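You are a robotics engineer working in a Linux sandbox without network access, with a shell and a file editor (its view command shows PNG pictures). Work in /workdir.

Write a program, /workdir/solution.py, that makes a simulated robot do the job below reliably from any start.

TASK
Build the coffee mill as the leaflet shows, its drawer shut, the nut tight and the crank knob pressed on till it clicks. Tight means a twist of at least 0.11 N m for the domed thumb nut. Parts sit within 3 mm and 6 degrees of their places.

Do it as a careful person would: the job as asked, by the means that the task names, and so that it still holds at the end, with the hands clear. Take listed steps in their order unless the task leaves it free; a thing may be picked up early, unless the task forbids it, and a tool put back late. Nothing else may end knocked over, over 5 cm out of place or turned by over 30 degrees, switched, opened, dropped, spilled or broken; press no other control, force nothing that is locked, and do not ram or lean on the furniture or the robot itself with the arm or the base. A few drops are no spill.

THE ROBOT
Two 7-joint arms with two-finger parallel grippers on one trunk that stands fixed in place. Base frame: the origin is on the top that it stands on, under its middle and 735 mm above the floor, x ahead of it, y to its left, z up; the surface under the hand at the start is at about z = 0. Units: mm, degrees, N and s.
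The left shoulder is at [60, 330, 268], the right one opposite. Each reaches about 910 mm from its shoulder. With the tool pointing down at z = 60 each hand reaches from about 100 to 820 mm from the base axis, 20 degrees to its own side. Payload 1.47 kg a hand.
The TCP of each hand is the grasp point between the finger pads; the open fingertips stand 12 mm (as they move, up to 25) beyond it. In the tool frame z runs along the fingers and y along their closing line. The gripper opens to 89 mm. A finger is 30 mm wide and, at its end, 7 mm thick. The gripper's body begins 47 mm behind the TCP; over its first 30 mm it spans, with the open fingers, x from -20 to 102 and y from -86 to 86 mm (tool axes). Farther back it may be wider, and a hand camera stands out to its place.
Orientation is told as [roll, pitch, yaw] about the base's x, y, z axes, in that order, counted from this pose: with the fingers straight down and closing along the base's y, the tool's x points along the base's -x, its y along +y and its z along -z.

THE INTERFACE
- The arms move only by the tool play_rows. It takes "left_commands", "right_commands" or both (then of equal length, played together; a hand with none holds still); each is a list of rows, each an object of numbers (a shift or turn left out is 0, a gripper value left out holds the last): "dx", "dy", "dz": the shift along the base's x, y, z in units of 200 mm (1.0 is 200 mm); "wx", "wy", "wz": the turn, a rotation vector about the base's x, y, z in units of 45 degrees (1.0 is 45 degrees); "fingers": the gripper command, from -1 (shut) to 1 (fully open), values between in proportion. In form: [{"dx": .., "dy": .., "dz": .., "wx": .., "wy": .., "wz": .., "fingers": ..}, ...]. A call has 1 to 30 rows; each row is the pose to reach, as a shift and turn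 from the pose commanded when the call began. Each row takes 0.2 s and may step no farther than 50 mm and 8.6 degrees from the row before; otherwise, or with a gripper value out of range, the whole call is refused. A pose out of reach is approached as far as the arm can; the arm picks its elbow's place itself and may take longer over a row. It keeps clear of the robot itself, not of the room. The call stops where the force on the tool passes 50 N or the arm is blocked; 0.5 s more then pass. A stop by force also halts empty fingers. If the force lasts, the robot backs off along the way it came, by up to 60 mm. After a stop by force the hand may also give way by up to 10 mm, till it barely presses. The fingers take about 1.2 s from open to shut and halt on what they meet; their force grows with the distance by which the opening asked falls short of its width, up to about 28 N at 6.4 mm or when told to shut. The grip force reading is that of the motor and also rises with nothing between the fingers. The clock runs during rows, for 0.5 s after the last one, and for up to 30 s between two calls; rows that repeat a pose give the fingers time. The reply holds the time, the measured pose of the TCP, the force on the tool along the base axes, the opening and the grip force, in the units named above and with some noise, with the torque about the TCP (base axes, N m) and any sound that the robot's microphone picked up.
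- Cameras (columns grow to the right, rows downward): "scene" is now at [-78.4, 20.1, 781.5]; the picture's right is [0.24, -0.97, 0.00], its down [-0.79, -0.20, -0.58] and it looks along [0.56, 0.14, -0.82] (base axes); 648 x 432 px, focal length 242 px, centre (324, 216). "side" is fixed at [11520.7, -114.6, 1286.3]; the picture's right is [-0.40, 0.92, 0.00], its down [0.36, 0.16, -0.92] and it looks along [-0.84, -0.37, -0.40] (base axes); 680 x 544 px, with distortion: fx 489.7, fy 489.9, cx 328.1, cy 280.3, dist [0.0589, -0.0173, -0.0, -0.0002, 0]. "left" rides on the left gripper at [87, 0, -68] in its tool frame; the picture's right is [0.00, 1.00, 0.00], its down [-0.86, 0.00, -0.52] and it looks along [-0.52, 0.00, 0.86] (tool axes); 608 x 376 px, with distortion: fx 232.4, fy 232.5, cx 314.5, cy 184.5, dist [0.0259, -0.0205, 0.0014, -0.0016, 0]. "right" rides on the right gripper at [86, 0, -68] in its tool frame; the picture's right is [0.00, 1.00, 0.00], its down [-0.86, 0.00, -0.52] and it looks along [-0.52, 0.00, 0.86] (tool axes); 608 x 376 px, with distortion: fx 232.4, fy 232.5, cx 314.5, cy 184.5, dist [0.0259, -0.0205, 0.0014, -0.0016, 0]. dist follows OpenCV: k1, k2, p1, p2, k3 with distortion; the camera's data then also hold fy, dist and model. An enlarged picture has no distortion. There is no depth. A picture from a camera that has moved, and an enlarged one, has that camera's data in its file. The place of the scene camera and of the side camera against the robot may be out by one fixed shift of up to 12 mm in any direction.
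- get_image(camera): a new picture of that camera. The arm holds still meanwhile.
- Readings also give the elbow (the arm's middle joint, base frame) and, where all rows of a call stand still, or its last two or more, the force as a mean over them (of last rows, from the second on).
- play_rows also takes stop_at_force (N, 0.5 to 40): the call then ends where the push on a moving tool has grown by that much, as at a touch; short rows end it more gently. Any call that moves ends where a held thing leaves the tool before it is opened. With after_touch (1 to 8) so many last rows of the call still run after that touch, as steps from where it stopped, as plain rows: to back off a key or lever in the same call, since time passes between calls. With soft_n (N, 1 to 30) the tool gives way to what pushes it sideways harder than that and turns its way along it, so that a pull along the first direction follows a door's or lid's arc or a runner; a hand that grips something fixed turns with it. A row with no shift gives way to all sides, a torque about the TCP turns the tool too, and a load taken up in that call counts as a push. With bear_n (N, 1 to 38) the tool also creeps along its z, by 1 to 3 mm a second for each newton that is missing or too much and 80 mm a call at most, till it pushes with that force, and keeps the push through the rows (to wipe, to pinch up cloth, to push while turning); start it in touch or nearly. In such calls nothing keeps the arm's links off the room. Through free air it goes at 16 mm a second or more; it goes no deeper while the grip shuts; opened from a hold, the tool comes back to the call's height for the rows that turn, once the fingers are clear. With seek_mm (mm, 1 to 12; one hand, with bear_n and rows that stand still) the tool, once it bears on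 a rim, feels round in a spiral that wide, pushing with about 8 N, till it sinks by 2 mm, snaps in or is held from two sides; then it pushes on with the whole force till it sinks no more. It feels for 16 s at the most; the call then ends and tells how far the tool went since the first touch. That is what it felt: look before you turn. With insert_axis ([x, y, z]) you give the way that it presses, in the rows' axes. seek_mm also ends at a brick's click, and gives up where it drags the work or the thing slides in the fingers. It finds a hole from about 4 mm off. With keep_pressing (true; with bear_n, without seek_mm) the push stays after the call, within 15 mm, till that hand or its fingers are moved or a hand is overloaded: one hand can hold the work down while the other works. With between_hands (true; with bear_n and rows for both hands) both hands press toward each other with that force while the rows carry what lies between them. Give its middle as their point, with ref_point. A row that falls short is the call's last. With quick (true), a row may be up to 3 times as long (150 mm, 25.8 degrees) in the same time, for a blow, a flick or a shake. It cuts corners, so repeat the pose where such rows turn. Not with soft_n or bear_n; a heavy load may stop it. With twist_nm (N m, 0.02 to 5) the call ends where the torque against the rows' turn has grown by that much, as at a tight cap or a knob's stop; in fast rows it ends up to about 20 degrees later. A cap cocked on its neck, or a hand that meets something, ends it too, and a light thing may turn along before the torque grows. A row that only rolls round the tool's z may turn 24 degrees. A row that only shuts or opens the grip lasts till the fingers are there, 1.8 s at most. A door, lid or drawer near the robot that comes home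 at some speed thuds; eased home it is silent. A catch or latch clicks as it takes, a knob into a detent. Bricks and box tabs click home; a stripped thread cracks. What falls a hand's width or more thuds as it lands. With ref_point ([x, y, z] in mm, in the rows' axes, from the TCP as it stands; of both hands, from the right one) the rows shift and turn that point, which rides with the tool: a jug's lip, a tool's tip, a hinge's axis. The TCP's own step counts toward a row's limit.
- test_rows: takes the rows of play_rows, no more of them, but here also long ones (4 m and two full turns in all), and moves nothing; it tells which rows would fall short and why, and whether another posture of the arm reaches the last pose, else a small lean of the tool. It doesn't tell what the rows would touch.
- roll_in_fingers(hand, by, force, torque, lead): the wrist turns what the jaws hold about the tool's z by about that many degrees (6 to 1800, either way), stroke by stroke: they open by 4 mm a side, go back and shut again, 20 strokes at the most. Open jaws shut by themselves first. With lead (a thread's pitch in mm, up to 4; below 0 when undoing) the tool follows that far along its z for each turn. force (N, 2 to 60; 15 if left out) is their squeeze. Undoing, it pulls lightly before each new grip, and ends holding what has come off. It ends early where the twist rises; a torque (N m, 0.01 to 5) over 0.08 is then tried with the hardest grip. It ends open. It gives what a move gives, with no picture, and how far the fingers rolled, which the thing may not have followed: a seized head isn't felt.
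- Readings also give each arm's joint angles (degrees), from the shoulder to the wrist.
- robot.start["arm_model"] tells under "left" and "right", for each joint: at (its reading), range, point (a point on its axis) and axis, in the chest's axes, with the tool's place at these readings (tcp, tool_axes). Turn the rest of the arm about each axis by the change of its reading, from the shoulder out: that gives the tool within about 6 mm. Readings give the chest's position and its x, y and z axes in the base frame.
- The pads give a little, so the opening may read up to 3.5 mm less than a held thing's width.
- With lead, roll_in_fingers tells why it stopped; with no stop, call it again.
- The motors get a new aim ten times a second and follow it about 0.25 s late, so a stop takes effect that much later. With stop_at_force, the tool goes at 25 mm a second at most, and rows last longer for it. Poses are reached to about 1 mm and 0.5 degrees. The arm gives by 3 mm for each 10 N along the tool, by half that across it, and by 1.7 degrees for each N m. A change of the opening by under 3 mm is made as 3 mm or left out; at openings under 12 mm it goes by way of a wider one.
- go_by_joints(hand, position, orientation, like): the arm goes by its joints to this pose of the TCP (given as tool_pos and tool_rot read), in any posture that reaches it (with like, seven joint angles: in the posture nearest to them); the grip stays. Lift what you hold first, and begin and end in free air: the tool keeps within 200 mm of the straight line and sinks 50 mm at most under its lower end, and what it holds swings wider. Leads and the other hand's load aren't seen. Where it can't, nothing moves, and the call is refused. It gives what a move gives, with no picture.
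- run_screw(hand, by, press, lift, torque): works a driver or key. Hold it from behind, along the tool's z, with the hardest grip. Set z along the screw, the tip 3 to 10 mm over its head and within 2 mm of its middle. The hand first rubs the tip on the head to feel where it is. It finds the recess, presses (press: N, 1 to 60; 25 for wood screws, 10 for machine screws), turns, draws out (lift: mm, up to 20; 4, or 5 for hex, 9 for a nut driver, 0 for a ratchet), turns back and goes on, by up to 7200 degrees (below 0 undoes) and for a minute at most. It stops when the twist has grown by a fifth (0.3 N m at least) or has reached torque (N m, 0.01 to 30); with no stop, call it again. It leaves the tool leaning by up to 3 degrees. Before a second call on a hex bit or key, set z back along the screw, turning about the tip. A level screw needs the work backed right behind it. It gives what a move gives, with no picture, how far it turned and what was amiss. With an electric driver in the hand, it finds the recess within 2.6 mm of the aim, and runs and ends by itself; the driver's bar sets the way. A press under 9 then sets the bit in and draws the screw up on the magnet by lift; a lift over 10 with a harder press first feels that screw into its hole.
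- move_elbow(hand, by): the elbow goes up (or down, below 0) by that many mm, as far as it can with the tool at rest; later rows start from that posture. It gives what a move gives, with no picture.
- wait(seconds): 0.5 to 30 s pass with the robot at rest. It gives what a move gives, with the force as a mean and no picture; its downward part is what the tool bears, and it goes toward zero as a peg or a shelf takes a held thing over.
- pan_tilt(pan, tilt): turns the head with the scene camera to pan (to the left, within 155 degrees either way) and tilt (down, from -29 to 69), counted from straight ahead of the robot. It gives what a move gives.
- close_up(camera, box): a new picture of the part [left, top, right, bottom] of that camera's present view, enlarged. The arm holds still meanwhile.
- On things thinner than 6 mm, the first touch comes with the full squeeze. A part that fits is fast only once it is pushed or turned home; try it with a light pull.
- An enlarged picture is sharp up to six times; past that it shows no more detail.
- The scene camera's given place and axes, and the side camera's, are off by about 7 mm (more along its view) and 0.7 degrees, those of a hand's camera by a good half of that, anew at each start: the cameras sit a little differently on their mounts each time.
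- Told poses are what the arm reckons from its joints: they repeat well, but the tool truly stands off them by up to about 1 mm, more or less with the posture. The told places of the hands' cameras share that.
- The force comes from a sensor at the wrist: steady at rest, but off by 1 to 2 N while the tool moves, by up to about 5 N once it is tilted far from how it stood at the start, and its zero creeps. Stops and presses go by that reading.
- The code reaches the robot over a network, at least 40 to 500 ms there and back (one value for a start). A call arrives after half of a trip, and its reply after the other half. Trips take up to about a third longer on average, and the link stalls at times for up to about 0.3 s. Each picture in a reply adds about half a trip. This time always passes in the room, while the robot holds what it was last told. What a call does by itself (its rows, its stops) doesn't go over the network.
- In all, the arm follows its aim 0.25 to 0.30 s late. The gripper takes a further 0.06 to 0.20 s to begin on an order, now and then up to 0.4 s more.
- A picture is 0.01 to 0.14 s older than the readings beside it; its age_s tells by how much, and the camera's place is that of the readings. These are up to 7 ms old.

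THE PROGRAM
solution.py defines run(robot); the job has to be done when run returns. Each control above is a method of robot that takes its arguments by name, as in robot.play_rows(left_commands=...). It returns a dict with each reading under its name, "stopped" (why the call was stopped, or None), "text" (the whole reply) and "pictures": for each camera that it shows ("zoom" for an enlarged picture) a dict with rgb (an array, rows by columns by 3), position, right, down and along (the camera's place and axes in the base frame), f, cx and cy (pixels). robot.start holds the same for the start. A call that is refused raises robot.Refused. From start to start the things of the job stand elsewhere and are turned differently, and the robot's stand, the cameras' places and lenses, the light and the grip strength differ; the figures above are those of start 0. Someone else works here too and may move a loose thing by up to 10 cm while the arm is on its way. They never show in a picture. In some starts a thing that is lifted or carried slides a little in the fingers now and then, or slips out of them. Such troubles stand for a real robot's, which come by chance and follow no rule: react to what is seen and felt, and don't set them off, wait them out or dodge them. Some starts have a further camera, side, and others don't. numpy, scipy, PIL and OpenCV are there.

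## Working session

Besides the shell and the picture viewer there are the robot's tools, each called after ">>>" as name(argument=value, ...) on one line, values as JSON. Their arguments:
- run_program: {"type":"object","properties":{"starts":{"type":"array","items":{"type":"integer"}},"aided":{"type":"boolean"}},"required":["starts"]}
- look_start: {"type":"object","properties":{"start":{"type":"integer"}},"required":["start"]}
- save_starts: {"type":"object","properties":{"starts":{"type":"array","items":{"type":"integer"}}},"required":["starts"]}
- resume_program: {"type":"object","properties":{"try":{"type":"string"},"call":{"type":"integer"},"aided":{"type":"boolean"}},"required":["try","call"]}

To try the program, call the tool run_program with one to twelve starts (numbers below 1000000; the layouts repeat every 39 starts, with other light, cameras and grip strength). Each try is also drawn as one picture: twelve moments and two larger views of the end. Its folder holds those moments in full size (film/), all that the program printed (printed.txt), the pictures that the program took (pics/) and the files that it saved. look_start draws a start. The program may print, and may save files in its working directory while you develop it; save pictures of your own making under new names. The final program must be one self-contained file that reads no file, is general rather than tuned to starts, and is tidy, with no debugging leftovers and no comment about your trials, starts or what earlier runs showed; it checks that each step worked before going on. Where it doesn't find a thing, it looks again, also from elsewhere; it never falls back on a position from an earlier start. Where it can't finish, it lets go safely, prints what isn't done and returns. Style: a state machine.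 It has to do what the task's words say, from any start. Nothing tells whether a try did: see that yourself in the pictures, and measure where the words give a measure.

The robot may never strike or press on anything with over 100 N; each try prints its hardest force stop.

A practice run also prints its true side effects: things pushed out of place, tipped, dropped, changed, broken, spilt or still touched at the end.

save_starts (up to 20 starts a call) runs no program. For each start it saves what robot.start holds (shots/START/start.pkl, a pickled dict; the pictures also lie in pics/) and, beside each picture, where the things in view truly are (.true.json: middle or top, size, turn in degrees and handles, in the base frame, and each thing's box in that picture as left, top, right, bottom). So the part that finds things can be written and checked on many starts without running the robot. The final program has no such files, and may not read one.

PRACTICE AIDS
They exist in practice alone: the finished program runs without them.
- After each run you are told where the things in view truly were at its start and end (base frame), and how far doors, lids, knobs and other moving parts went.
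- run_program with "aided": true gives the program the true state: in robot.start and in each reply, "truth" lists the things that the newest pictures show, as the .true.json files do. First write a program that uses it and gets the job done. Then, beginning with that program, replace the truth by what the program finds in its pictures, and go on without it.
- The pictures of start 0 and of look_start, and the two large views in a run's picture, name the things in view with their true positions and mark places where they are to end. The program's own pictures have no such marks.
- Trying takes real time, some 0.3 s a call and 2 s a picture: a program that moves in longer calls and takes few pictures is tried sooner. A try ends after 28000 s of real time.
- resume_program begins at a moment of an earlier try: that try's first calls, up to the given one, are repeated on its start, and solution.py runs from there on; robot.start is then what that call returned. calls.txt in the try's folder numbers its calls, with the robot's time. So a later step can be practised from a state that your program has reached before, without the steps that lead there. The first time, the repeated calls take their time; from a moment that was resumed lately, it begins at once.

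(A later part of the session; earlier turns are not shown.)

```bash
cd /workdir; sed -n '/Done: put on the crank/,$p' runs/032_start5/log.txt | grep -v '^CHOOSE\|^RECOVER' | cut -c1-210 | head -120
```

```text
## Done: put on the crank
PLAN crank call 373 t733 real 1181 cpu 127
  plan nut final tilt -30>-30 lift 0.0 w 22.4 42.4 [] at [648 -220 38] to [540 -162 221]
PICK nut call 373 t733 real 1185 cpu 130
    374 r play1 t743 [507.9 -224.0 312.9] [0 -40 90] F [0.5 -1.7 -0.6] g 42.1 
    375 r go_b t748 [670.3 -242.5 113.8] [-3 30 -53] F [0.1 -0.8 -0.5] g 42.1 
    376 r play1 t749 [671.8 -243.6 94.1] [-0 30 -45] F [0.0 -0.9 -0.6] g 42.1 
  P64 loose nut 0.56 [639.8 -214.0 9.0] y0.0 t0.0  | err [0.8 -2.0 -0.0] true y100.0 t0 0.5s
    379 r play1 t753 [671.8 -244.8 94.3] [-0 30 -45] F [0.2 -0.7 -0.3] g 42.1 
    380 r play13f t756 [648.1 -221.7 37.4] [-0 30 -45] F [0.1 -1.0 -0.5] g 42.1 
    381 r play5 t758 [648.2 -222.0 37.7] [-0 30 -45] F [0.0 -1.0 -0.8] g 42.1 
    382 r play1 t760 [648.6 -221.9 38.4] [0 30 -45] F [0.8 0.2 1.2] g 22.7 
    383 r play5f t762 [647.7 -222.0 57.8] [-0 30 -45] F [0.4 -1.0 -0.9] g 22.7 
ALIGN nut call 383 t762 real 1214 cpu 131
    384 r go_b t764 [645.6 -205.1 157.9] [-1 26 -58] F [-0.1 -0.8 -0.8] g 22.7 
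    385 r go_b t766 [529.2 -175.8 272.8] [0 30 -120] F [0.3 -1.5 -1.4] g 22.7 
  P65 load nut 0.93 [536.1 -164.6 243.8] y-74.6 t2.8 moved [1.5 -0.0 1.0] [-0.0 2.9 0.1] | err [-0.2 0.0 0.8] true y25.0 t0 1.2s
  P66 case case 0.92 [545.7 -149.4 9.0] y0.8 t0.1  | err [-0.4 0.4 -0.0] true y1.0 t0 0.5s
  P67 spindle spindle 0.90 [543.4 -152.8 87.1] y7.4 t2.4  | err [-2.1 -1.9 -0.5] true y-86.0 t1 0.6s
    392 r play2 t776 [538.8 -158.9 243.2] [0 27 -119] F [-0.1 -1.5 -1.3] g 22.7 
INSERT nut call 392 t776 real 1240 cpu 134
    393 r play3f t777 [538.2 -159.1 230.0] [0 27 -120] F [0.0 -1.5 -1.3] g 22.7 
    394 r play5 t779 [538.9 -159.4 230.6] [0 27 -120] F [0.1 -1.5 -1.3] g 22.7 
    395 r play6f t781 [538.8 -159.4 222.1] [0 27 -120] F [-0.1 -1.7 -0.4] g 22.7 TOUCH
    396 r play1 t783 [538.8 -159.4 222.0] [0 27 -120] F [0.0 -1.4 -0.8] g 42.8 
    397 r play3 t784 [524.2 -185.5 280.1] [0 27 -120] F [0.2 -1.8 -0.8] g 42.8 
CHECK nut call 397 t784 real 1258 cpu 134
    398 r go_b t788 [545.9 -223.8 324.3] [0 -40 90] F [0.4 -1.9 -0.8] g 42.8 
  P68 case case 0.89 [545.8 -149.3 8.9] y0.5 t0.1  | err [-0.2 0.6 -0.0] true y1.0 t0 0.5s
  P69 seated nut 0.88 [545.0 -148.6 192.3] y0.3 t1.0  | err [0.0 0.6 0.3] true y26.0 t1 0.5s
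## Done: put on the nut
TIGHTEN nut call 402 t788 real 1269 cpu 135
    403 r go_b t795 [546.0 -124.2 320.4] [0 -0 90] F [-0.4 -0.4 -0.7] g 42.8 
  P70 case case 0.91 [545.4 -151.5 9.0] y0.7 t0.1  | err [-0.7 -1.7 -0.0] true y1.0 t0 0.6s
  P71 crank crank 0.89 [545.4 -149.1 179.7] y-174.8 t8.1  | err [0.7 -0.1 -0.2] true y-175.0 t10 0.7s
    408 r go_b t804 [359.8 -439.7 417.6] [0 0 160] F [-0.6 -0.7 -0.7] g 42.8 
    409 l play1 t805 [359.9 439.9 417.8] [-0 0 -160] F [0.6 -0.6 0.2] g 50.0 
    410 l go_b t808 [493.8 -33.5 342.6] [-23 -53 54] F [-2.0 0.7 0.5] g 50.0 
    411 l go_b t810 [402.5 -162.6 222.8] [0 -62 5] F [-2.6 1.0 0.7] g 50.0 
    412 l play1 t811 [402.6 -161.7 203.2] [0 -62 5] F [-2.3 0.6 0.7] g 50.0 
    413 l play1 t812 [402.3 -161.9 203.3] [0 -62 5] F [-2.2 0.8 0.7] g 50.0 
    414 l play14f t815 [459.5 -156.3 172.1] [0 -62 5] F [-2.2 0.9 0.6] g 50.0 
    415 l play1 t817 [459.1 -157.4 172.9] [0 -62 5] F [-2.3 0.9 0.5] g 22.7 
    416 r play1 t819 [360.2 -439.6 417.7] [0 0 160] F [-0.4 -0.6 -0.8] g 39.6 
    417 r go_b t821 [545.5 -150.5 285.3] [0 -0 -160] F [-0.7 -0.4 -1.0] g 39.6 
    418 r play1 t822 [545.8 -151.4 286.3] [0 0 -160] F [-0.6 -0.5 -0.7] g 39.6 
    419 r play14f t826 [545.7 -151.1 221.1] [0 0 -160] F [-0.4 -0.4 -0.9] g 39.6 
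    420 r roll t890 [545.2 -152.0 217.5] [1 -0 39] F [-0.3 -0.3 -0.9] g 34.6  fingers rolled: 1060.0 strokes: 7
    421 r roll t952 [544.7 -151.7 215.0] [0 -0 49] F [-0.1 -0.5 -0.9] g 33.8  fingers rolled: 890.0 strokes: 6
    422 r roll t988 [544.7 -152.8 214.4] [-1 -1 158] F [-0.2 -0.6 -0.7] g 33.8 the twist at the wrist rose to the torque asked for fingers rolled: 270.0 strokes: 4
    423 r play1 t989 [544.7 -152.8 214.4] [-1 -1 158] F [-0.3 -0.5 -0.8] g 40.0 
    424 r play6 t991 [545.4 -151.2 286.7] [0 -0 -160] F [-0.1 -0.6 -0.8] g 40.0 
    425 r go_b t993 [359.8 -440.1 418.0] [-0 0 160] F [-0.4 -0.6 -0.4] g 40.0 
    426 l play1 t994 [459.4 -156.9 172.5] [0 -62 5] F [-2.4 1.0 0.4] g 50.0 
    427 l play3 t996 [402.3 -161.2 202.9] [0 -62 5] F [-2.2 1.2 0.3] g 50.0 
    428 l go_b t998 [421.3 -142.6 263.0] [-5 -61 14] F [-2.0 1.3 0.4] g 50.0 
    429 l go_b t1000 [507.7 298.7 418.0] [-26 -19 133] F [0.3 -0.4 -0.3] g 50.0 
    430 l go_b t1002 [359.5 440.2 418.1] [0 0 -160] F [0.3 -0.7 -0.1] g 50.0 
## Done: tighten the nut
PLAN nut call 430 t1002 real 1922 cpu 138
## PLAN: no grasp was found for the knob
PLAN knob call 430 t1002 real 1923 cpu 139
LOCATE knob call 430 t1002 real 1923 cpu 139
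    431 r go_b t1006 [786.4 -280.0 308.2] [-0 30 180] F [0.1 -0.7 -1.4] g 40.0 
  P72 candidates knob 0.69 [920 -279 21] t77 0.52 [914 -276 26] t0 0.41 [920 -279 21] t77 0.39 [952 -381 12] t77 true [919.0, -279.0, 21.0] 77
  P73 loose knob 0.97 [930.0 -293.7 17.5] y124.1 t77.4  | err [1.5 -0.6 0.3] true y-146.0 t77 0.5s
  P74 loose knob 0.53 [913.9 -272.5 6.1] y-0.4 t6.4  | err [-4.0 4.9 2.5] true y-146.0 t77 0.4s
  P75 loose knob 0.44 [905.8 -270.0 17.5] y-32.4 t77.4  | err [1.2 -0.1 0.3] true y-146.0 t77 0.5s
    440 r go_b t1020 [840.2 -258.6 105.2] [0 30 165] F [-0.1 -0.7 -1.2] g 40.0 
  P77 loose knob 0.97 [929.0 -293.7 17.4] y124.2 t77.4  | err [0.4 -0.6 0.2] true y-146.0 t77 0.5s
  P78 loose knob 0.48 [914.3 -274.8 9.0] y1.3 t0.0  | err [-4.7 4.2 5.5] true y-146.0 t77 0.4s
PLAN knob call 446 t1020 real 1958 cpu 145
## PLAN: no grasp was found for the knob
PLAN knob call 446 t1020 real 1959 cpu 145
LOCATE knob call 446 t1020 real 1959 cpu 145
    447 r go_b t1030 [785.1 -279.8 307.2] [-0 30 180] F [0.0 -0.8 -1.5] g 40.0 
  P79 candidates knob 0.66 [920 -279 21] t77 0.52 [914 -276 26] t0 0.42 [917 -273 26] t180 0.39 [952 -381 12] t77 true [919.0, -279.0, 21.0] 77
  P80 loose knob 0.97 [930.1 -293.6 17.5] y124.2 t77.4  | err [1.5 -0.5 0.3] true y-146.0 t77 0.4s
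  P81 loose knob 0.52 [914.0 -272.1 6.7] y-0.8 t6.7  | err [-4.0 5.1 3.1] true y-146.0 t77 0.5s
  P82 loose knob 0.49 [917.1 -273.6 44.0] y179.4 t180.0  | err [-1.9 5.4 5.5] true y-146.0 t77 0.4s
    456 r go_b t1043 [840.1 -257.6 104.4] [0 30 165] F [-0.2 -0.1 -1.6] g 40.0 
  P84 loose knob 0.97 [929.3 -293.8 17.4] y124.2 t77.3  | err [0.7 -0.7 0.2] true y-146.0 t77 0.5s
  P85 loose knob 0.50 [914.4 -274.6 9.0] y-1.6 t0.0  | err [-4.6 4.4 5.5] true y-146.0 t77 0.5s
PLAN knob call 462 t1043 real 1991 cpu 151
## PLAN: no grasp was found for the knob
PLAN knob call 462 t1043 real 1991 cpu 152
LOCATE knob call 462 t1043 real 1991 cpu 152
    463 r go_b t1054 [785.0 -279.8 307.4] [0 30 -180] F [-0.1 -0.9 -1.2] g 40.0 
  P86 candidates knob 0.67 [920 -279 21] t77 0.52 [914 -276 26] t0 0.39 [917 -273 26] t180 0.39 [952 -381 12] t77 true [919.0, -279.0, 21.0] 77
  P87 loose knob 0.96 [930.3 -293.7 17.5] y124.1 t77.4  | err [1.7 -0.6 0.3] true y-146.0 t77 0.5s
  P88 loose knob 0.53 [914.9 -274.5 9.0] y-0.8 t0.0  | err [-4.1 4.5 5.5] true y-146.0 t77 0.5s
    470 r go_b t1064 [840.5 -258.3 104.5] [0 30 165] F [0.3 -0.8 -1.5] g 40.0 
  P90 loose knob 0.98 [929.2 -294.2 17.4] y124.2 t77.3  | err [0.6 -1.1 0.2] true y-146.0 t77 0.4s
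  P91 loose knob 0.49 [914.3 -275.0 9.0] y-1.4 t0.0  | err [-4.7 4.0 5.5] true y-146.0 t77 0.4s
PLAN knob call 476 t1064 real 2020 cpu 157
## PLAN: no grasp was found for the knob
PLAN knob call 476 t1064 real 2020 cpu 158
LOCATE knob call 476 t1064 real 2020 cpu 158
    477 r go_b t1074 [785.9 -280.2 307.4] [-0 30 180] F [-0.3 -1.2 -1.3] g 40.0 
  P92 candidates knob 0.67 [920 -279 21] t77 0.49 [914 -276 26] t0 0.41 [917 -273 26] t180 0.39 [952 -381 12] t77 true [919.0, -279.0, 21.0] 77
  P93 loose knob 0.95 [930.4 -293.4 17.5] y124.2 t77.4  | err [1.8 -0.3 0.3] true y-146.0 t77 0.6s
  P94 loose knob 0.52 [915.0 -274.1 9.0] y-0.3 t0.0  | err [-3.9 4.9 5.5] true y-146.0 t77 0.4s
  P95 loose knob 0.50 [917.4 -273.3 44.0] y179.4 t180.0  | err [-1.6 5.7 5.5] true y-146.0 t77 0.4s
    486 r go_b t1087 [840.4 -257.7 105.3] [0 30 165] F [-0.2 -0.5 -1.4] g 40.0 
  P97 loose knob 0.98 [929.1 -294.0 17.4] y124.2 t77.3  | err [0.6 -0.9 0.2] true y-146.0 t77 0.4s
  P98 loose knob 0.49 [914.4 -274.8 9.0] y-0.5 t0.0  | err [-4.6 4.2 5.5] true y-146.0 t77 0.6s
PLAN knob call 492 t1087 real 2055 cpu 164
## PLAN: no grasp was found for the knob
PLAN knob call 492 t1087 real 2055 cpu 164
LOCATE knob call 492 t1087 real 2055 cpu 164
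    493 r go_b t1098 [785.0 -281.1 307.3] [-0 30 180] F [-0.1 -0.7 -1.3] g 40.0 
  P99 candidates knob 0.68 [920 -279 21] t77 0.53 [914 -276 26] t0 0.42 [917 -273 26] t180 0.38 [952 -381 12] t77 true [919.0, -279.0, 21.0] 77
  P100 loose knob 0.95 [930.2 -293.8 17.5] y124.1 t77.4  | err [1.7 -0.7 0.3] true y-146.0 t77 0.5s
  P101 loose knob 0.53 [915.1 -274.7 9.0] y0.2 t0.0  | err [-3.9 4.3 5.5] true y-146.0 t77 0.4s
  P102 loose knob 0.49 [917.3 -273.6 44.0] y179.3 t180.0  | err [-1.7 5.4 5.5] true y-146.0 t77 0.6s
    502 r go_b t1111 [840.5 -258.8 104.7] [0 30 165] F [0.1 -0.6 -1.2] g 40.0 
  P104 loose knob 0.98 [929.2 -294.1 17.4] y124.2 t77.3  | err [0.6 -0.9 0.2] true y-146.0 t77 0.4s
  P105 loose knob 0.51 [914.3 -274.8 9.0] y0.4 t0.0  | err [-4.7 4.2 5.5] true y-146.0 t77 0.4s
PLAN knob call 508 t1111 real 2088 cpu 171
## PLAN: no grasp was found for the knob
```

```bash
cd /workdir; for s in 2 1 5; do echo == $s; sed -n '/plan drawer/,/Done: put in the drawer/p' runs/032_start$s/log.txt | grep -v '^CHOOSE\|^RECOVER\|play[15] \|go_b\|^PLAN\|^ALIGN\|^INSERT' | sed 's/ t[0-9]* \[/ [/; s/ g [0-9.]* //' | cut -c1-150 | awk '/play1[0-9]f/{n++; if(n>7)next} !/play1[0-9]f/{n=0} {print}' | head -70; done
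```

```text
== 2
  plan drawer final tilt -0>0 lift 62 w 59 79 [] at [392 -335 59] to [546 -299 70]
PICK drawer call 34 t83 real 142 cpu 30
  P7 loose drawer 0.28 [365.4 -331.2 9.0] y-91.2 t0.1  | err [9.6 -55.9 -0.2] true y-91.0 t0 0.5s
## PICK: the drawer is not where it was seen
LOCATE drawer call 38 t87 real 150 cpu 31
  P8 candidates drawer 0.91 [393 -278 34] t0 0.89 [393 -275 34] t180 0.79 [393 -284 45] t90 0.41 [537 -449 36] t90 true [390.0, -276.0, 34.0] 0
  P9 loose drawer 0.80 [359.1 -275.4 9.0] y-91.2 t0.2  | err [3.3 -0.0 -0.2] true y-91.0 t0 0.6s
  P10 loose drawer 0.91 [358.1 -275.8 58.4] y88.7 t179.9  | err [2.3 -0.6 -0.3] true y-91.0 t0 0.6s
  P11 loose drawer 0.67 [361.4 -262.8 44.9] y92.5 t90.2  | err [5.1 -12.3 10.8] true y-91.0 t0 0.5s
  P12 loose drawer 0.35 [570.8 -474.9 35.7] y90.7 t89.8  | err [146.7 -174.0 1.8] true y-91.0 t0 0.5s
  P14 loose drawer 0.83 [356.6 -275.9 9.2] y-91.4 t0.2  | err [0.7 -0.6 -0.1] true y-91.0 t0 0.5s
  P15 loose drawer 0.53 [350.7 -264.6 44.9] y99.1 t90.2  | err [-5.4 -13.8 10.8] true y-91.0 t0 0.5s
  P16 loose drawer 0.42 [439.4 -259.1 44.8] y-109.5 t90.0  | err [17.4 -10.7 10.8] true y-91.0 t0 0.5s
  P17 loose drawer 0.76 [356.4 -276.4 58.6] y88.4 t179.8  | err [0.5 -1.4 -0.2] true y-91.0 t0 0.5s
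  plan drawer final tilt -0>0 lift 62 w 59 79 [] at [376 -276 59] to [546 -299 70]
PICK drawer call 60 t121 real 222 cpu 53
  P18 loose drawer 0.74 [356.4 -275.6 9.4] y-91.0 t0.1  | err [0.6 -0.2 0.2] true y-91.0 t0 0.5s
    66 r play13f [375.1 -275.7 59.1] [0 0 179] F [0.1 0.4 -0.2]
    69 r play5f [375.3 -276.4 79.4] [0 0 179] F [0.5 0.2 -0.6]
  P19 load drawer 0.67 [662.4 -265.9 140.4] y-0.3 t0.8 moved [-0.1 0.3 -0.6] [-0.1 0.8 0.1] | err [1.5 -1.0 0.6] true y0.0 t0 1.0s
  P20 case case 0.94 [545.3 -203.1 9.1] y0.2 t0.1  | err [0.3 -0.4 0.1] true y0.0 t0 0.5s
    79 r play4f [545.8 -334.6 69.2] [-0 -1 -90] F [-0.2 0.1 -0.3]
    81 r play18f [545.7 -330.1 69.8] [-0 -1 -90] F [-0.3 -0.3 0.1]TOUCH
    84 r play17f [547.0 -330.8 69.8] [-0 -1 -90] F [0.1 -0.8 0.4]TOUCH
    87 r play18f [544.1 -330.6 69.3] [-0 -1 -90] F [0.8 -0.9 -0.4]TOUCH
    90 r play17f [545.9 -330.1 68.8] [-0 -1 -90] F [-0.2 -1.0 -0.5]TOUCH
    93 r play17f [545.6 -330.0 70.7] [-0 -1 -90] F [0.4 -0.6 -0.5]TOUCH
    96 r play17f [547.4 -330.0 69.6] [-0 -1 -90] F [0.2 0.1 -0.8]TOUCH
    99 r play17f [543.6 -330.3 69.2] [-0 -1 -90] F [0.1 -0.2 -0.3]TOUCH
## INSERT: the drawer caught 94 mm before its place
    121 r play3 [589.5 -320.4 190.0] [-0 -1 -90] F [-0.3 -0.5 -0.4]
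  P21 load drawer 0.69 [660.0 -245.0 140.3] y0.2 t0.2 moved [-0.1 -0.4 -0.2] [0.0 0.2 -0.0] | err [0.9 -0.8 1.1] true y0.0 t1 1.0s
  P22 case case 0.90 [545.2 -202.7 9.1] y0.5 t0.1  | err [0.3 -0.9 0.1] true y0.0 t0 0.4s
    128 r play2 [546.9 -350.8 170.1] [-0 -1 -89] F [0.5 0.8 0.0]
    130 r play4f [546.9 -334.3 69.2] [-0 -1 -89] F [0.3 0.3 -0.3]
    132 r play18f [546.6 -329.7 69.7] [-0 -1 -89] F [0.1 -1.0 0.2]TOUCH
    135 r play17f [547.3 -329.6 69.8] [-0 -1 -89] F [0.1 -0.9 -0.5]TOUCH
    138 r play17f [545.6 -329.5 69.3] [-0 -1 -89] F [0.5 -1.0 -0.2]TOUCH
    141 r play17f [546.3 -329.5 69.0] [-0 -1 -89] F [0.1 -0.6 -0.6]TOUCH
    144 r play17f [545.9 -329.4 70.2] [-0 -1 -89] F [0.1 -0.3 -0.5]TOUCH
    147 r play17f [548.0 -329.5 69.5] [-0 -1 -89] F [0.3 -1.0 0.2]TOUCH
    150 r play17f [543.8 -329.3 69.5] [-0 -1 -89] F [0.1 -0.9 -0.2]TOUCH
## INSERT: the drawer caught 94 mm before its place
  P23 load drawer 0.68 [660.8 -243.8 141.1] y0.6 t0.4 moved [0.2 0.0 -0.3] [-0.1 -0.3 -0.0] | err [0.5 -0.5 1.6] true y1.0 t1 1.1s
  P24 case case 0.92 [545.3 -202.0 9.1] y0.4 t0.1  | err [0.4 -0.2 0.1] true y0.0 t0 0.5s
    179 r play2 [546.4 -349.6 170.4] [-0 -1 -89] F [0.6 0.3 -0.5]
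    181 r play4f [546.4 -334.1 69.6] [-0 -1 -89] F [0.3 -0.1 -0.8]
    183 r play18f [546.1 -329.2 69.2] [-0 -1 -89] F [0.5 -1.0 -0.2]TOUCH
    186 r play17f [546.7 -329.1 69.1] [-0 -1 -89] F [0.7 -0.9 -0.8]TOUCH
    189 r play17f [545.6 -329.1 69.4] [-0 -1 -89] F [0.4 -0.7 -0.7]TOUCH
    192 r play17f [546.4 -329.1 68.9] [-0 -1 -89] F [-0.1 -0.4 -0.7]TOUCH
    195 r play17f [546.6 -329.1 70.2] [-0 -1 -89] F [0.2 -0.6 -0.3]TOUCH
    198 r play17f [548.1 -329.1 68.9] [-0 -1 -90] F [0.7 0.3 -0.5]TOUCH
    201 r play17f [545.0 -328.9 69.2] [-0 -1 -90] F [0.1 0.0 -0.4]TOUCH
## INSERT: the drawer caught 94 mm before its place
SET_ASIDE drawer call 221 t366 real 629 cpu 62
    223 r play21f [387.0 -375.2 59.8] [-0 -0 -90] F [-0.6 0.0 0.9]TOUCH
    225 r play3 [386.6 -374.1 124.7] [-0 -0 -90] F [0.7 0.3 -0.1]
  plan drawer final tilt -20>-20 lift 48 w 59 79 [] at [386 -373 55] to [546 -281 67]
PICK drawer call 225 t376 real 644 cpu 63
    227 r play3 [386.5 -395.8 116.6] [-0 20 -90] F [0.1 0.1 -0.1]
  P25 loose drawer 0.74 [387.0 -394.2 9.4] y0.3 t0.3  | err [0.9 -0.1 0.2] true y0.0 t0 0.6s
    231 r play14f [387.3 -373.7 55.7] [-0 20 -90] F [0.3 0.4 0.1]
    234 r play4f [386.7 -374.2 75.6] [-0 20 -90] F [0.2 0.0 -0.6]
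  P26 load drawer 0.60 [662.3 -300.4 140.3] y0.5 t0.4 moved [0.3 -0.0 -0.0] [0.0 0.5 -0.1] | err [1.0 -0.4 1.3] true y0.0 t0 1.3s
  P27 case case 0.87 [545.2 -201.2 9.2] y0.3 t0.1  | err [0.3 -0.5 0.2] true y0.0 t0 0.6s
    243 r play4f [545.8 -331.8 67.0] [-0 20 -90] F [0.4 0.1 -0.8]
    245 r play25f [546.1 -280.5 66.4] [-0 20 -90] F [0.3 0.0 -0.2]
    247 r play3 [545.6 -302.8 127.6] [-0 20 -90] F [0.0 0.2 -0.4]
CHECK drawer call 247 t414 real 703 cpu 66
== 1
  plan drawer final tilt -40>-40 lift 55 w 59 79 [] at [570 284 46] to [557 232 57]
PICK drawer call 21 t34 real 87 cpu 28
  P6 loose drawer 0.72 [596.0 292.2 9.2] y106.4 t0.2  | err [1.3 0.6 0.0] true y106.0 t0 0.5s
    27 l play14f [569.2 284.3 46.5] [-0 40 16] F [0.1 -0.1 0.1]
## PICK: the fingers closed to 65.3 mm on the drawer
    31 l play3 [608.9 296.2 95.8] [-0 40 16] F [0.0 -0.3 -0.2]
LOCATE drawer call 31 t79 real 132 cpu 28
    32 l play3 [620.7 293.1 95.4] [13 31 40] F [0.1 0.0 -0.1]
  P7 candidates drawer 0.92 [566 282 34] t0 0.87 [566 282 34] t180 0.75 [545 276 34] t0 0.45 [698 398 36] t90 true [563.0, 282.0, 34.0] 0
  P8 loose drawer 0.66 [597.5 292.6 9.1] y106.2 t0.1  | err [1.7 1.0 -0.2] true y107.0 t0 0.5s
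  P9 loose drawer 0.94 [597.5 292.4 58.6] y-73.7 t179.9  | err [1.7 0.8 -0.2] true y107.0 t0 0.5s
  P10 loose drawer 0.51 [506.2 265.9 9.0] y-73.6 t0.1  | err [-24.0 -6.5 -0.3] true y107.0 t0 0.6s
  P11 loose drawer 0.34 [729.3 424.6 35.8] y-107.4 t90.0  | err [132.1 117.9 1.8] true y107.0 t0 0.6s
  P13 loose drawer 0.78 [596.9 291.6 9.2] y106.3 t0.2  | err [1.2 -0.1 0.0] true y107.0 t0 0.5s
  P14 loose drawer 0.57 [597.5 279.7 44.8] y61.6 t90.0  | err [-5.3 11.8 10.8] true y107.0 t0 0.5s
  P15 loose drawer 0.48 [585.4 321.4 44.8] y123.6 t89.7  | err [-3.4 6.1 10.8] true y107.0 t0 0.5s
  P16 loose drawer 0.69 [595.8 292.8 58.5] y-73.7 t179.8  | err [-0.0 1.3 -0.2] true y107.0 t0 0.5s
  plan drawer final tilt -40>-40 lift 55 w 59 79 [] at [570 284 46] to [557 232 57]
PICK drawer call 54 t113 real 203 cpu 50
  P17 loose drawer 0.68 [596.3 292.0 9.4] y106.5 t0.2  | err [0.6 0.3 0.2] true y107.0 t0 0.5s
    61 l play14f [569.2 283.8 46.6] [0 40 16] F [-0.1 -0.2 0.1]
    64 l play5f [569.2 284.6 66.4] [0 40 16] F [-0.1 0.0 -0.6]
  P18 load drawer 0.52 [668.9 273.5 141.0] y179.9 t0.6 moved [-0.3 -0.1 -0.8] [0.2 -0.7 -0.1] | err [0.9 2.0 2.4] true y180.0 t0 1.1s
  P19 case case 0.90 [555.5 154.5 9.0] y180.0 t0.1  | err [0.5 1.8 0.0] true y180.0 t0 0.5s
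    74 l play4f [555.7 276.1 56.2] [0 41 90] F [-0.2 -0.2 -0.5]
    76 l play22f [555.5 272.5 56.7] [0 40 90] F [0.0 0.5 -0.1]TOUCH
    79 l play21f [554.4 272.4 56.8] [0 40 90] F [-0.6 1.1 -0.5]TOUCH
    82 l play21f [556.2 272.1 56.4] [0 40 90] F [-0.4 1.0 -0.4]TOUCH
    85 l play21f [555.7 272.3 55.6] [0 40 90] F [-0.5 1.0 -0.6]TOUCH
    88 l play21f [555.2 272.5 57.2] [0 40 90] F [-0.5 1.2 -0.6]TOUCH
    91 l play21f [553.5 272.2 56.5] [0 40 90] F [-0.4 1.0 -0.5]TOUCH
    94 l play21f [557.6 272.2 57.0] [0 41 90] F [0.1 0.8 -0.3]TOUCH
    97 l play21f [554.1 272.3 55.2] [0 41 90] F [-0.6 0.9 -0.2]TOUCH
    100 l play21f [556.8 272.0 57.5] [0 41 90] F [-0.1 0.9 -0.4]TOUCH
    103 l play21f [554.6 272.0 57.5] [0 41 90] F [-0.1 1.1 -0.4]TOUCH
    106 l play21f [556.5 272.1 55.8] [0 40 90] F [-0.2 0.8 -0.3]TOUCH
    109 l play21f [552.5 271.8 56.5] [0 40 90] F [-0.3 0.6 -0.7]TOUCH
    112 l play21f [558.6 271.9 55.9] [0 40 90] F [0.0 0.7 -0.6]TOUCH
## INSERT: the drawer caught 94 mm before its place
  P20 load drawer 0.52 [666.7 271.9 140.1] y180.0 t0.1 moved [0.1 0.0 -0.2] [-0.1 -0.1 0.1] | err [0.6 1.7 1.9] true y180.0 t1 1.0s
  P21 case case 0.94 [555.6 154.0 9.0] y180.0 t0.1  | err [0.6 1.3 0.0] true y180.0 t0 0.4s
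    123 l play4f [555.3 275.9 56.7] [0 41 90] F [-0.3 0.0 -0.7]
    125 l play22f [555.5 272.1 56.1] [0 41 90] F [-0.1 1.2 -0.8]TOUCH
    128 l play21f [554.6 272.0 56.2] [0 41 90] F [-0.5 1.0 -0.5]TOUCH
    131 l play21f [556.8 272.1 56.1] [0 41 90] F [-0.4 0.9 -0.5]TOUCH
    134 l play21f [555.4 272.1 55.2] [0 41 90] F [-0.6 1.0 -0.7]TOUCH
    137 l play21f [555.7 232.1 57.3] [-0 41 90] F [-0.3 0.6 0.2]
    139 l play3 [555.1 274.6 105.9] [-0 41 90] F [-0.3 -0.1 -0.2]
CHECK drawer call 139 t262 real 408 cpu 55
  P22 case case 0.92 [556.1 152.1 9.1] y179.5 t0.1  | err [1.0 -0.6 0.1] true y180.0 t0 0.4s
  P23 seated drawer 0.43 [555.8 251.2 18.5] y179.6 t5.0  | err [0.9 -5.8 3.1] true y-180.0 t3 0.5s
  P24 case case 0.85 [555.5 152.7 9.1] y179.8 t0.1  | err [0.5 0.1 0.1] true y180.0 t0 0.4s
  P25 seated drawer 0.61 [556.5 259.3 17.5] y-179.9 t2.9  | err [1.5 1.4 1.0] true y-180.0 t3 0.5s
## Done: put in the drawer
== 5
  plan drawer final tilt -10>-10 lift 55 w 59 79 [] at [541 -283 56] to [545 -238 67]
PICK drawer call 21 t36 real 90 cpu 28
  P6 loose drawer 0.75 [530.5 -263.2 9.0] y-155.0 t0.0  | err [-0.1 -0.2 -0.3] true y-155.0 t0 0.5s
    28 r play14f [539.9 -284.1 55.7] [-0 10 115] F [-0.3 0.4 -0.1]
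    31 r play5f [539.8 -284.2 76.1] [-0 10 115] F [-0.3 0.4 -0.9]
  P7 load drawer 0.61 [428.6 -234.9 140.1] y-0.1 t0.7 moved [0.0 -0.1 -0.1] [0.0 0.6 -0.1] | err [-0.4 0.0 0.3] true y0.0 t0 1.0s
  P8 case case 0.91 [545.7 -152.5 9.1] y-0.0 t0.0  | err [0.7 0.2 0.1] true y0.0 t0 0.5s
    40 r play2 [546.0 -296.8 167.3] [0 10 -90] F [0.1 -0.4 -0.5]
    42 r play4f [545.7 -280.3 67.2] [0 10 -90] F [0.1 -0.5 -0.7]
    44 r play22f [545.2 -276.0 66.7] [0 10 -90] F [0.1 -1.5 -0.6]TOUCH
    47 r play21f [546.2 -276.4 66.6] [0 10 -90] F [0.3 -1.1 -0.6]TOUCH
    50 r play21f [544.1 -276.3 66.8] [0 10 -90] F [0.0 -0.9 -0.6]TOUCH
    53 r play21f [545.6 -275.4 66.3] [0 9 -90] F [0.2 -1.1 -0.4]TOUCH
    56 r play20f [545.4 -275.2 67.4] [0 9 -90] F [0.4 -1.3 -1.2]TOUCH
    59 r play20f [547.7 -275.8 66.5] [0 9 -90] F [0.2 -1.3 -0.5]TOUCH
    62 r play21f [543.4 -275.9 67.2] [0 9 -90] F [0.2 -1.0 -0.6]TOUCH
    65 r play21f [546.3 -275.4 65.4] [0 9 -90] F [0.3 -0.4 -0.5]TOUCH
    68 r play20f [543.9 -275.6 67.6] [0 9 -90] F [-0.2 -0.8 -0.4]TOUCH
    71 r play20f [546.5 -274.7 67.5] [0 9 -90] F [0.2 -0.3 -0.8]TOUCH
    74 r play20f [544.6 -275.2 65.9] [0 9 -90] F [0.3 -1.0 -0.3]TOUCH
    77 r play20f [548.3 -274.5 66.9] [0 9 -90] F [0.3 -1.2 -0.7]TOUCH
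    80 r play20f [542.5 -274.8 67.5] [0 9 -90] F [0.0 -0.7 -0.7]TOUCH
## INSERT: the drawer caught 93 mm before its place
  P9 load drawer 0.63 [428.8 -236.3 136.4] y0.2 t3.4 moved [-1.2 -0.5 5.6] [0.1 -3.5 0.0] | err [-0.3 -0.7 -0.9] true y0.0 t3 0.9s
  P10 case case 0.92 [546.1 -150.3 9.1] y0.4 t0.1  | err [1.0 0.4 0.1] true y0.0 t0 0.4s
    92 r play2 [546.6 -295.9 172.4] [0 13 -90] F [0.0 -0.5 -0.4]
    94 r play4f [547.7 -280.3 72.3] [0 13 -90] F [0.1 -0.6 -0.8]
    96 r play22f [547.2 -275.7 72.2] [0 13 -90] F [0.2 -1.4 -0.3]TOUCH
    99 r play21f [548.1 -275.2 72.4] [0 13 -90] F [0.2 -1.2 -0.4]TOUCH
    102 r play21f [546.4 -274.8 72.2] [0 13 -90] F [0.2 -0.5 -0.6]TOUCH
    105 r play21f [546.9 -275.4 72.3] [0 13 -90] F [0.1 -1.1 -0.4]TOUCH
    108 r play21f [547.1 -275.7 73.4] [0 13 -90] F [0.1 -1.1 -0.6]TOUCH
    111 r play21f [548.8 -274.8 72.5] [0 13 -90] F [0.4 -1.5 -0.3]TOUCH
    114 r play21f [545.0 -275.5 73.2] [0 13 -89] F [0.2 -1.2 -0.3]TOUCH
    117 r play21f [548.7 -275.0 71.2] [0 13 -90] F [0.1 -1.6 -0.3]TOUCH
    120 r play21f [546.1 -275.2 73.4] [0 13 -89] F [0.1 -1.5 -0.5]TOUCH
    123 r play21f [548.1 -275.2 73.4] [0 13 -90] F [0.1 -1.5 -0.2]TOUCH
    126 r play21f [545.4 -235.6 71.2] [0 13 -90] F [0.2 -0.4 -0.7]
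    128 r play3 [545.6 -250.1 135.1] [0 13 -90] F [-0.1 -0.5 0.0]
CHECK drawer call 128 t241 real 390 cpu 34
  P11 case case 0.95 [545.6 -150.1 9.1] y0.6 t0.1  | err [-0.5 -0.3 0.1] true y1.0 t0 0.4s
  P12 seated drawer 0.71 [546.0 -254.3 17.0] y-0.4 t7.1  | err [-0.3 1.6 2.7] true y0.0 t3 0.4s
## Done: put in the drawer
```

```bash
cd /workdir; python3 - <<'EOF'
import cv2,numpy as np
ims=[cv2.imread('runs/032_start%s/v/%03d.jpg'%a) for a in (('2',19),('2',26),('1',18),('5',9))]
ims=[cv2.resize(i,(760,470)) for i in ims]
cv2.imwrite('/tmp/a.png',np.vstack([np.hstack(ims[:2]),np.hstack(ims[2:])]))
EOF
```

```text
(no output)
```

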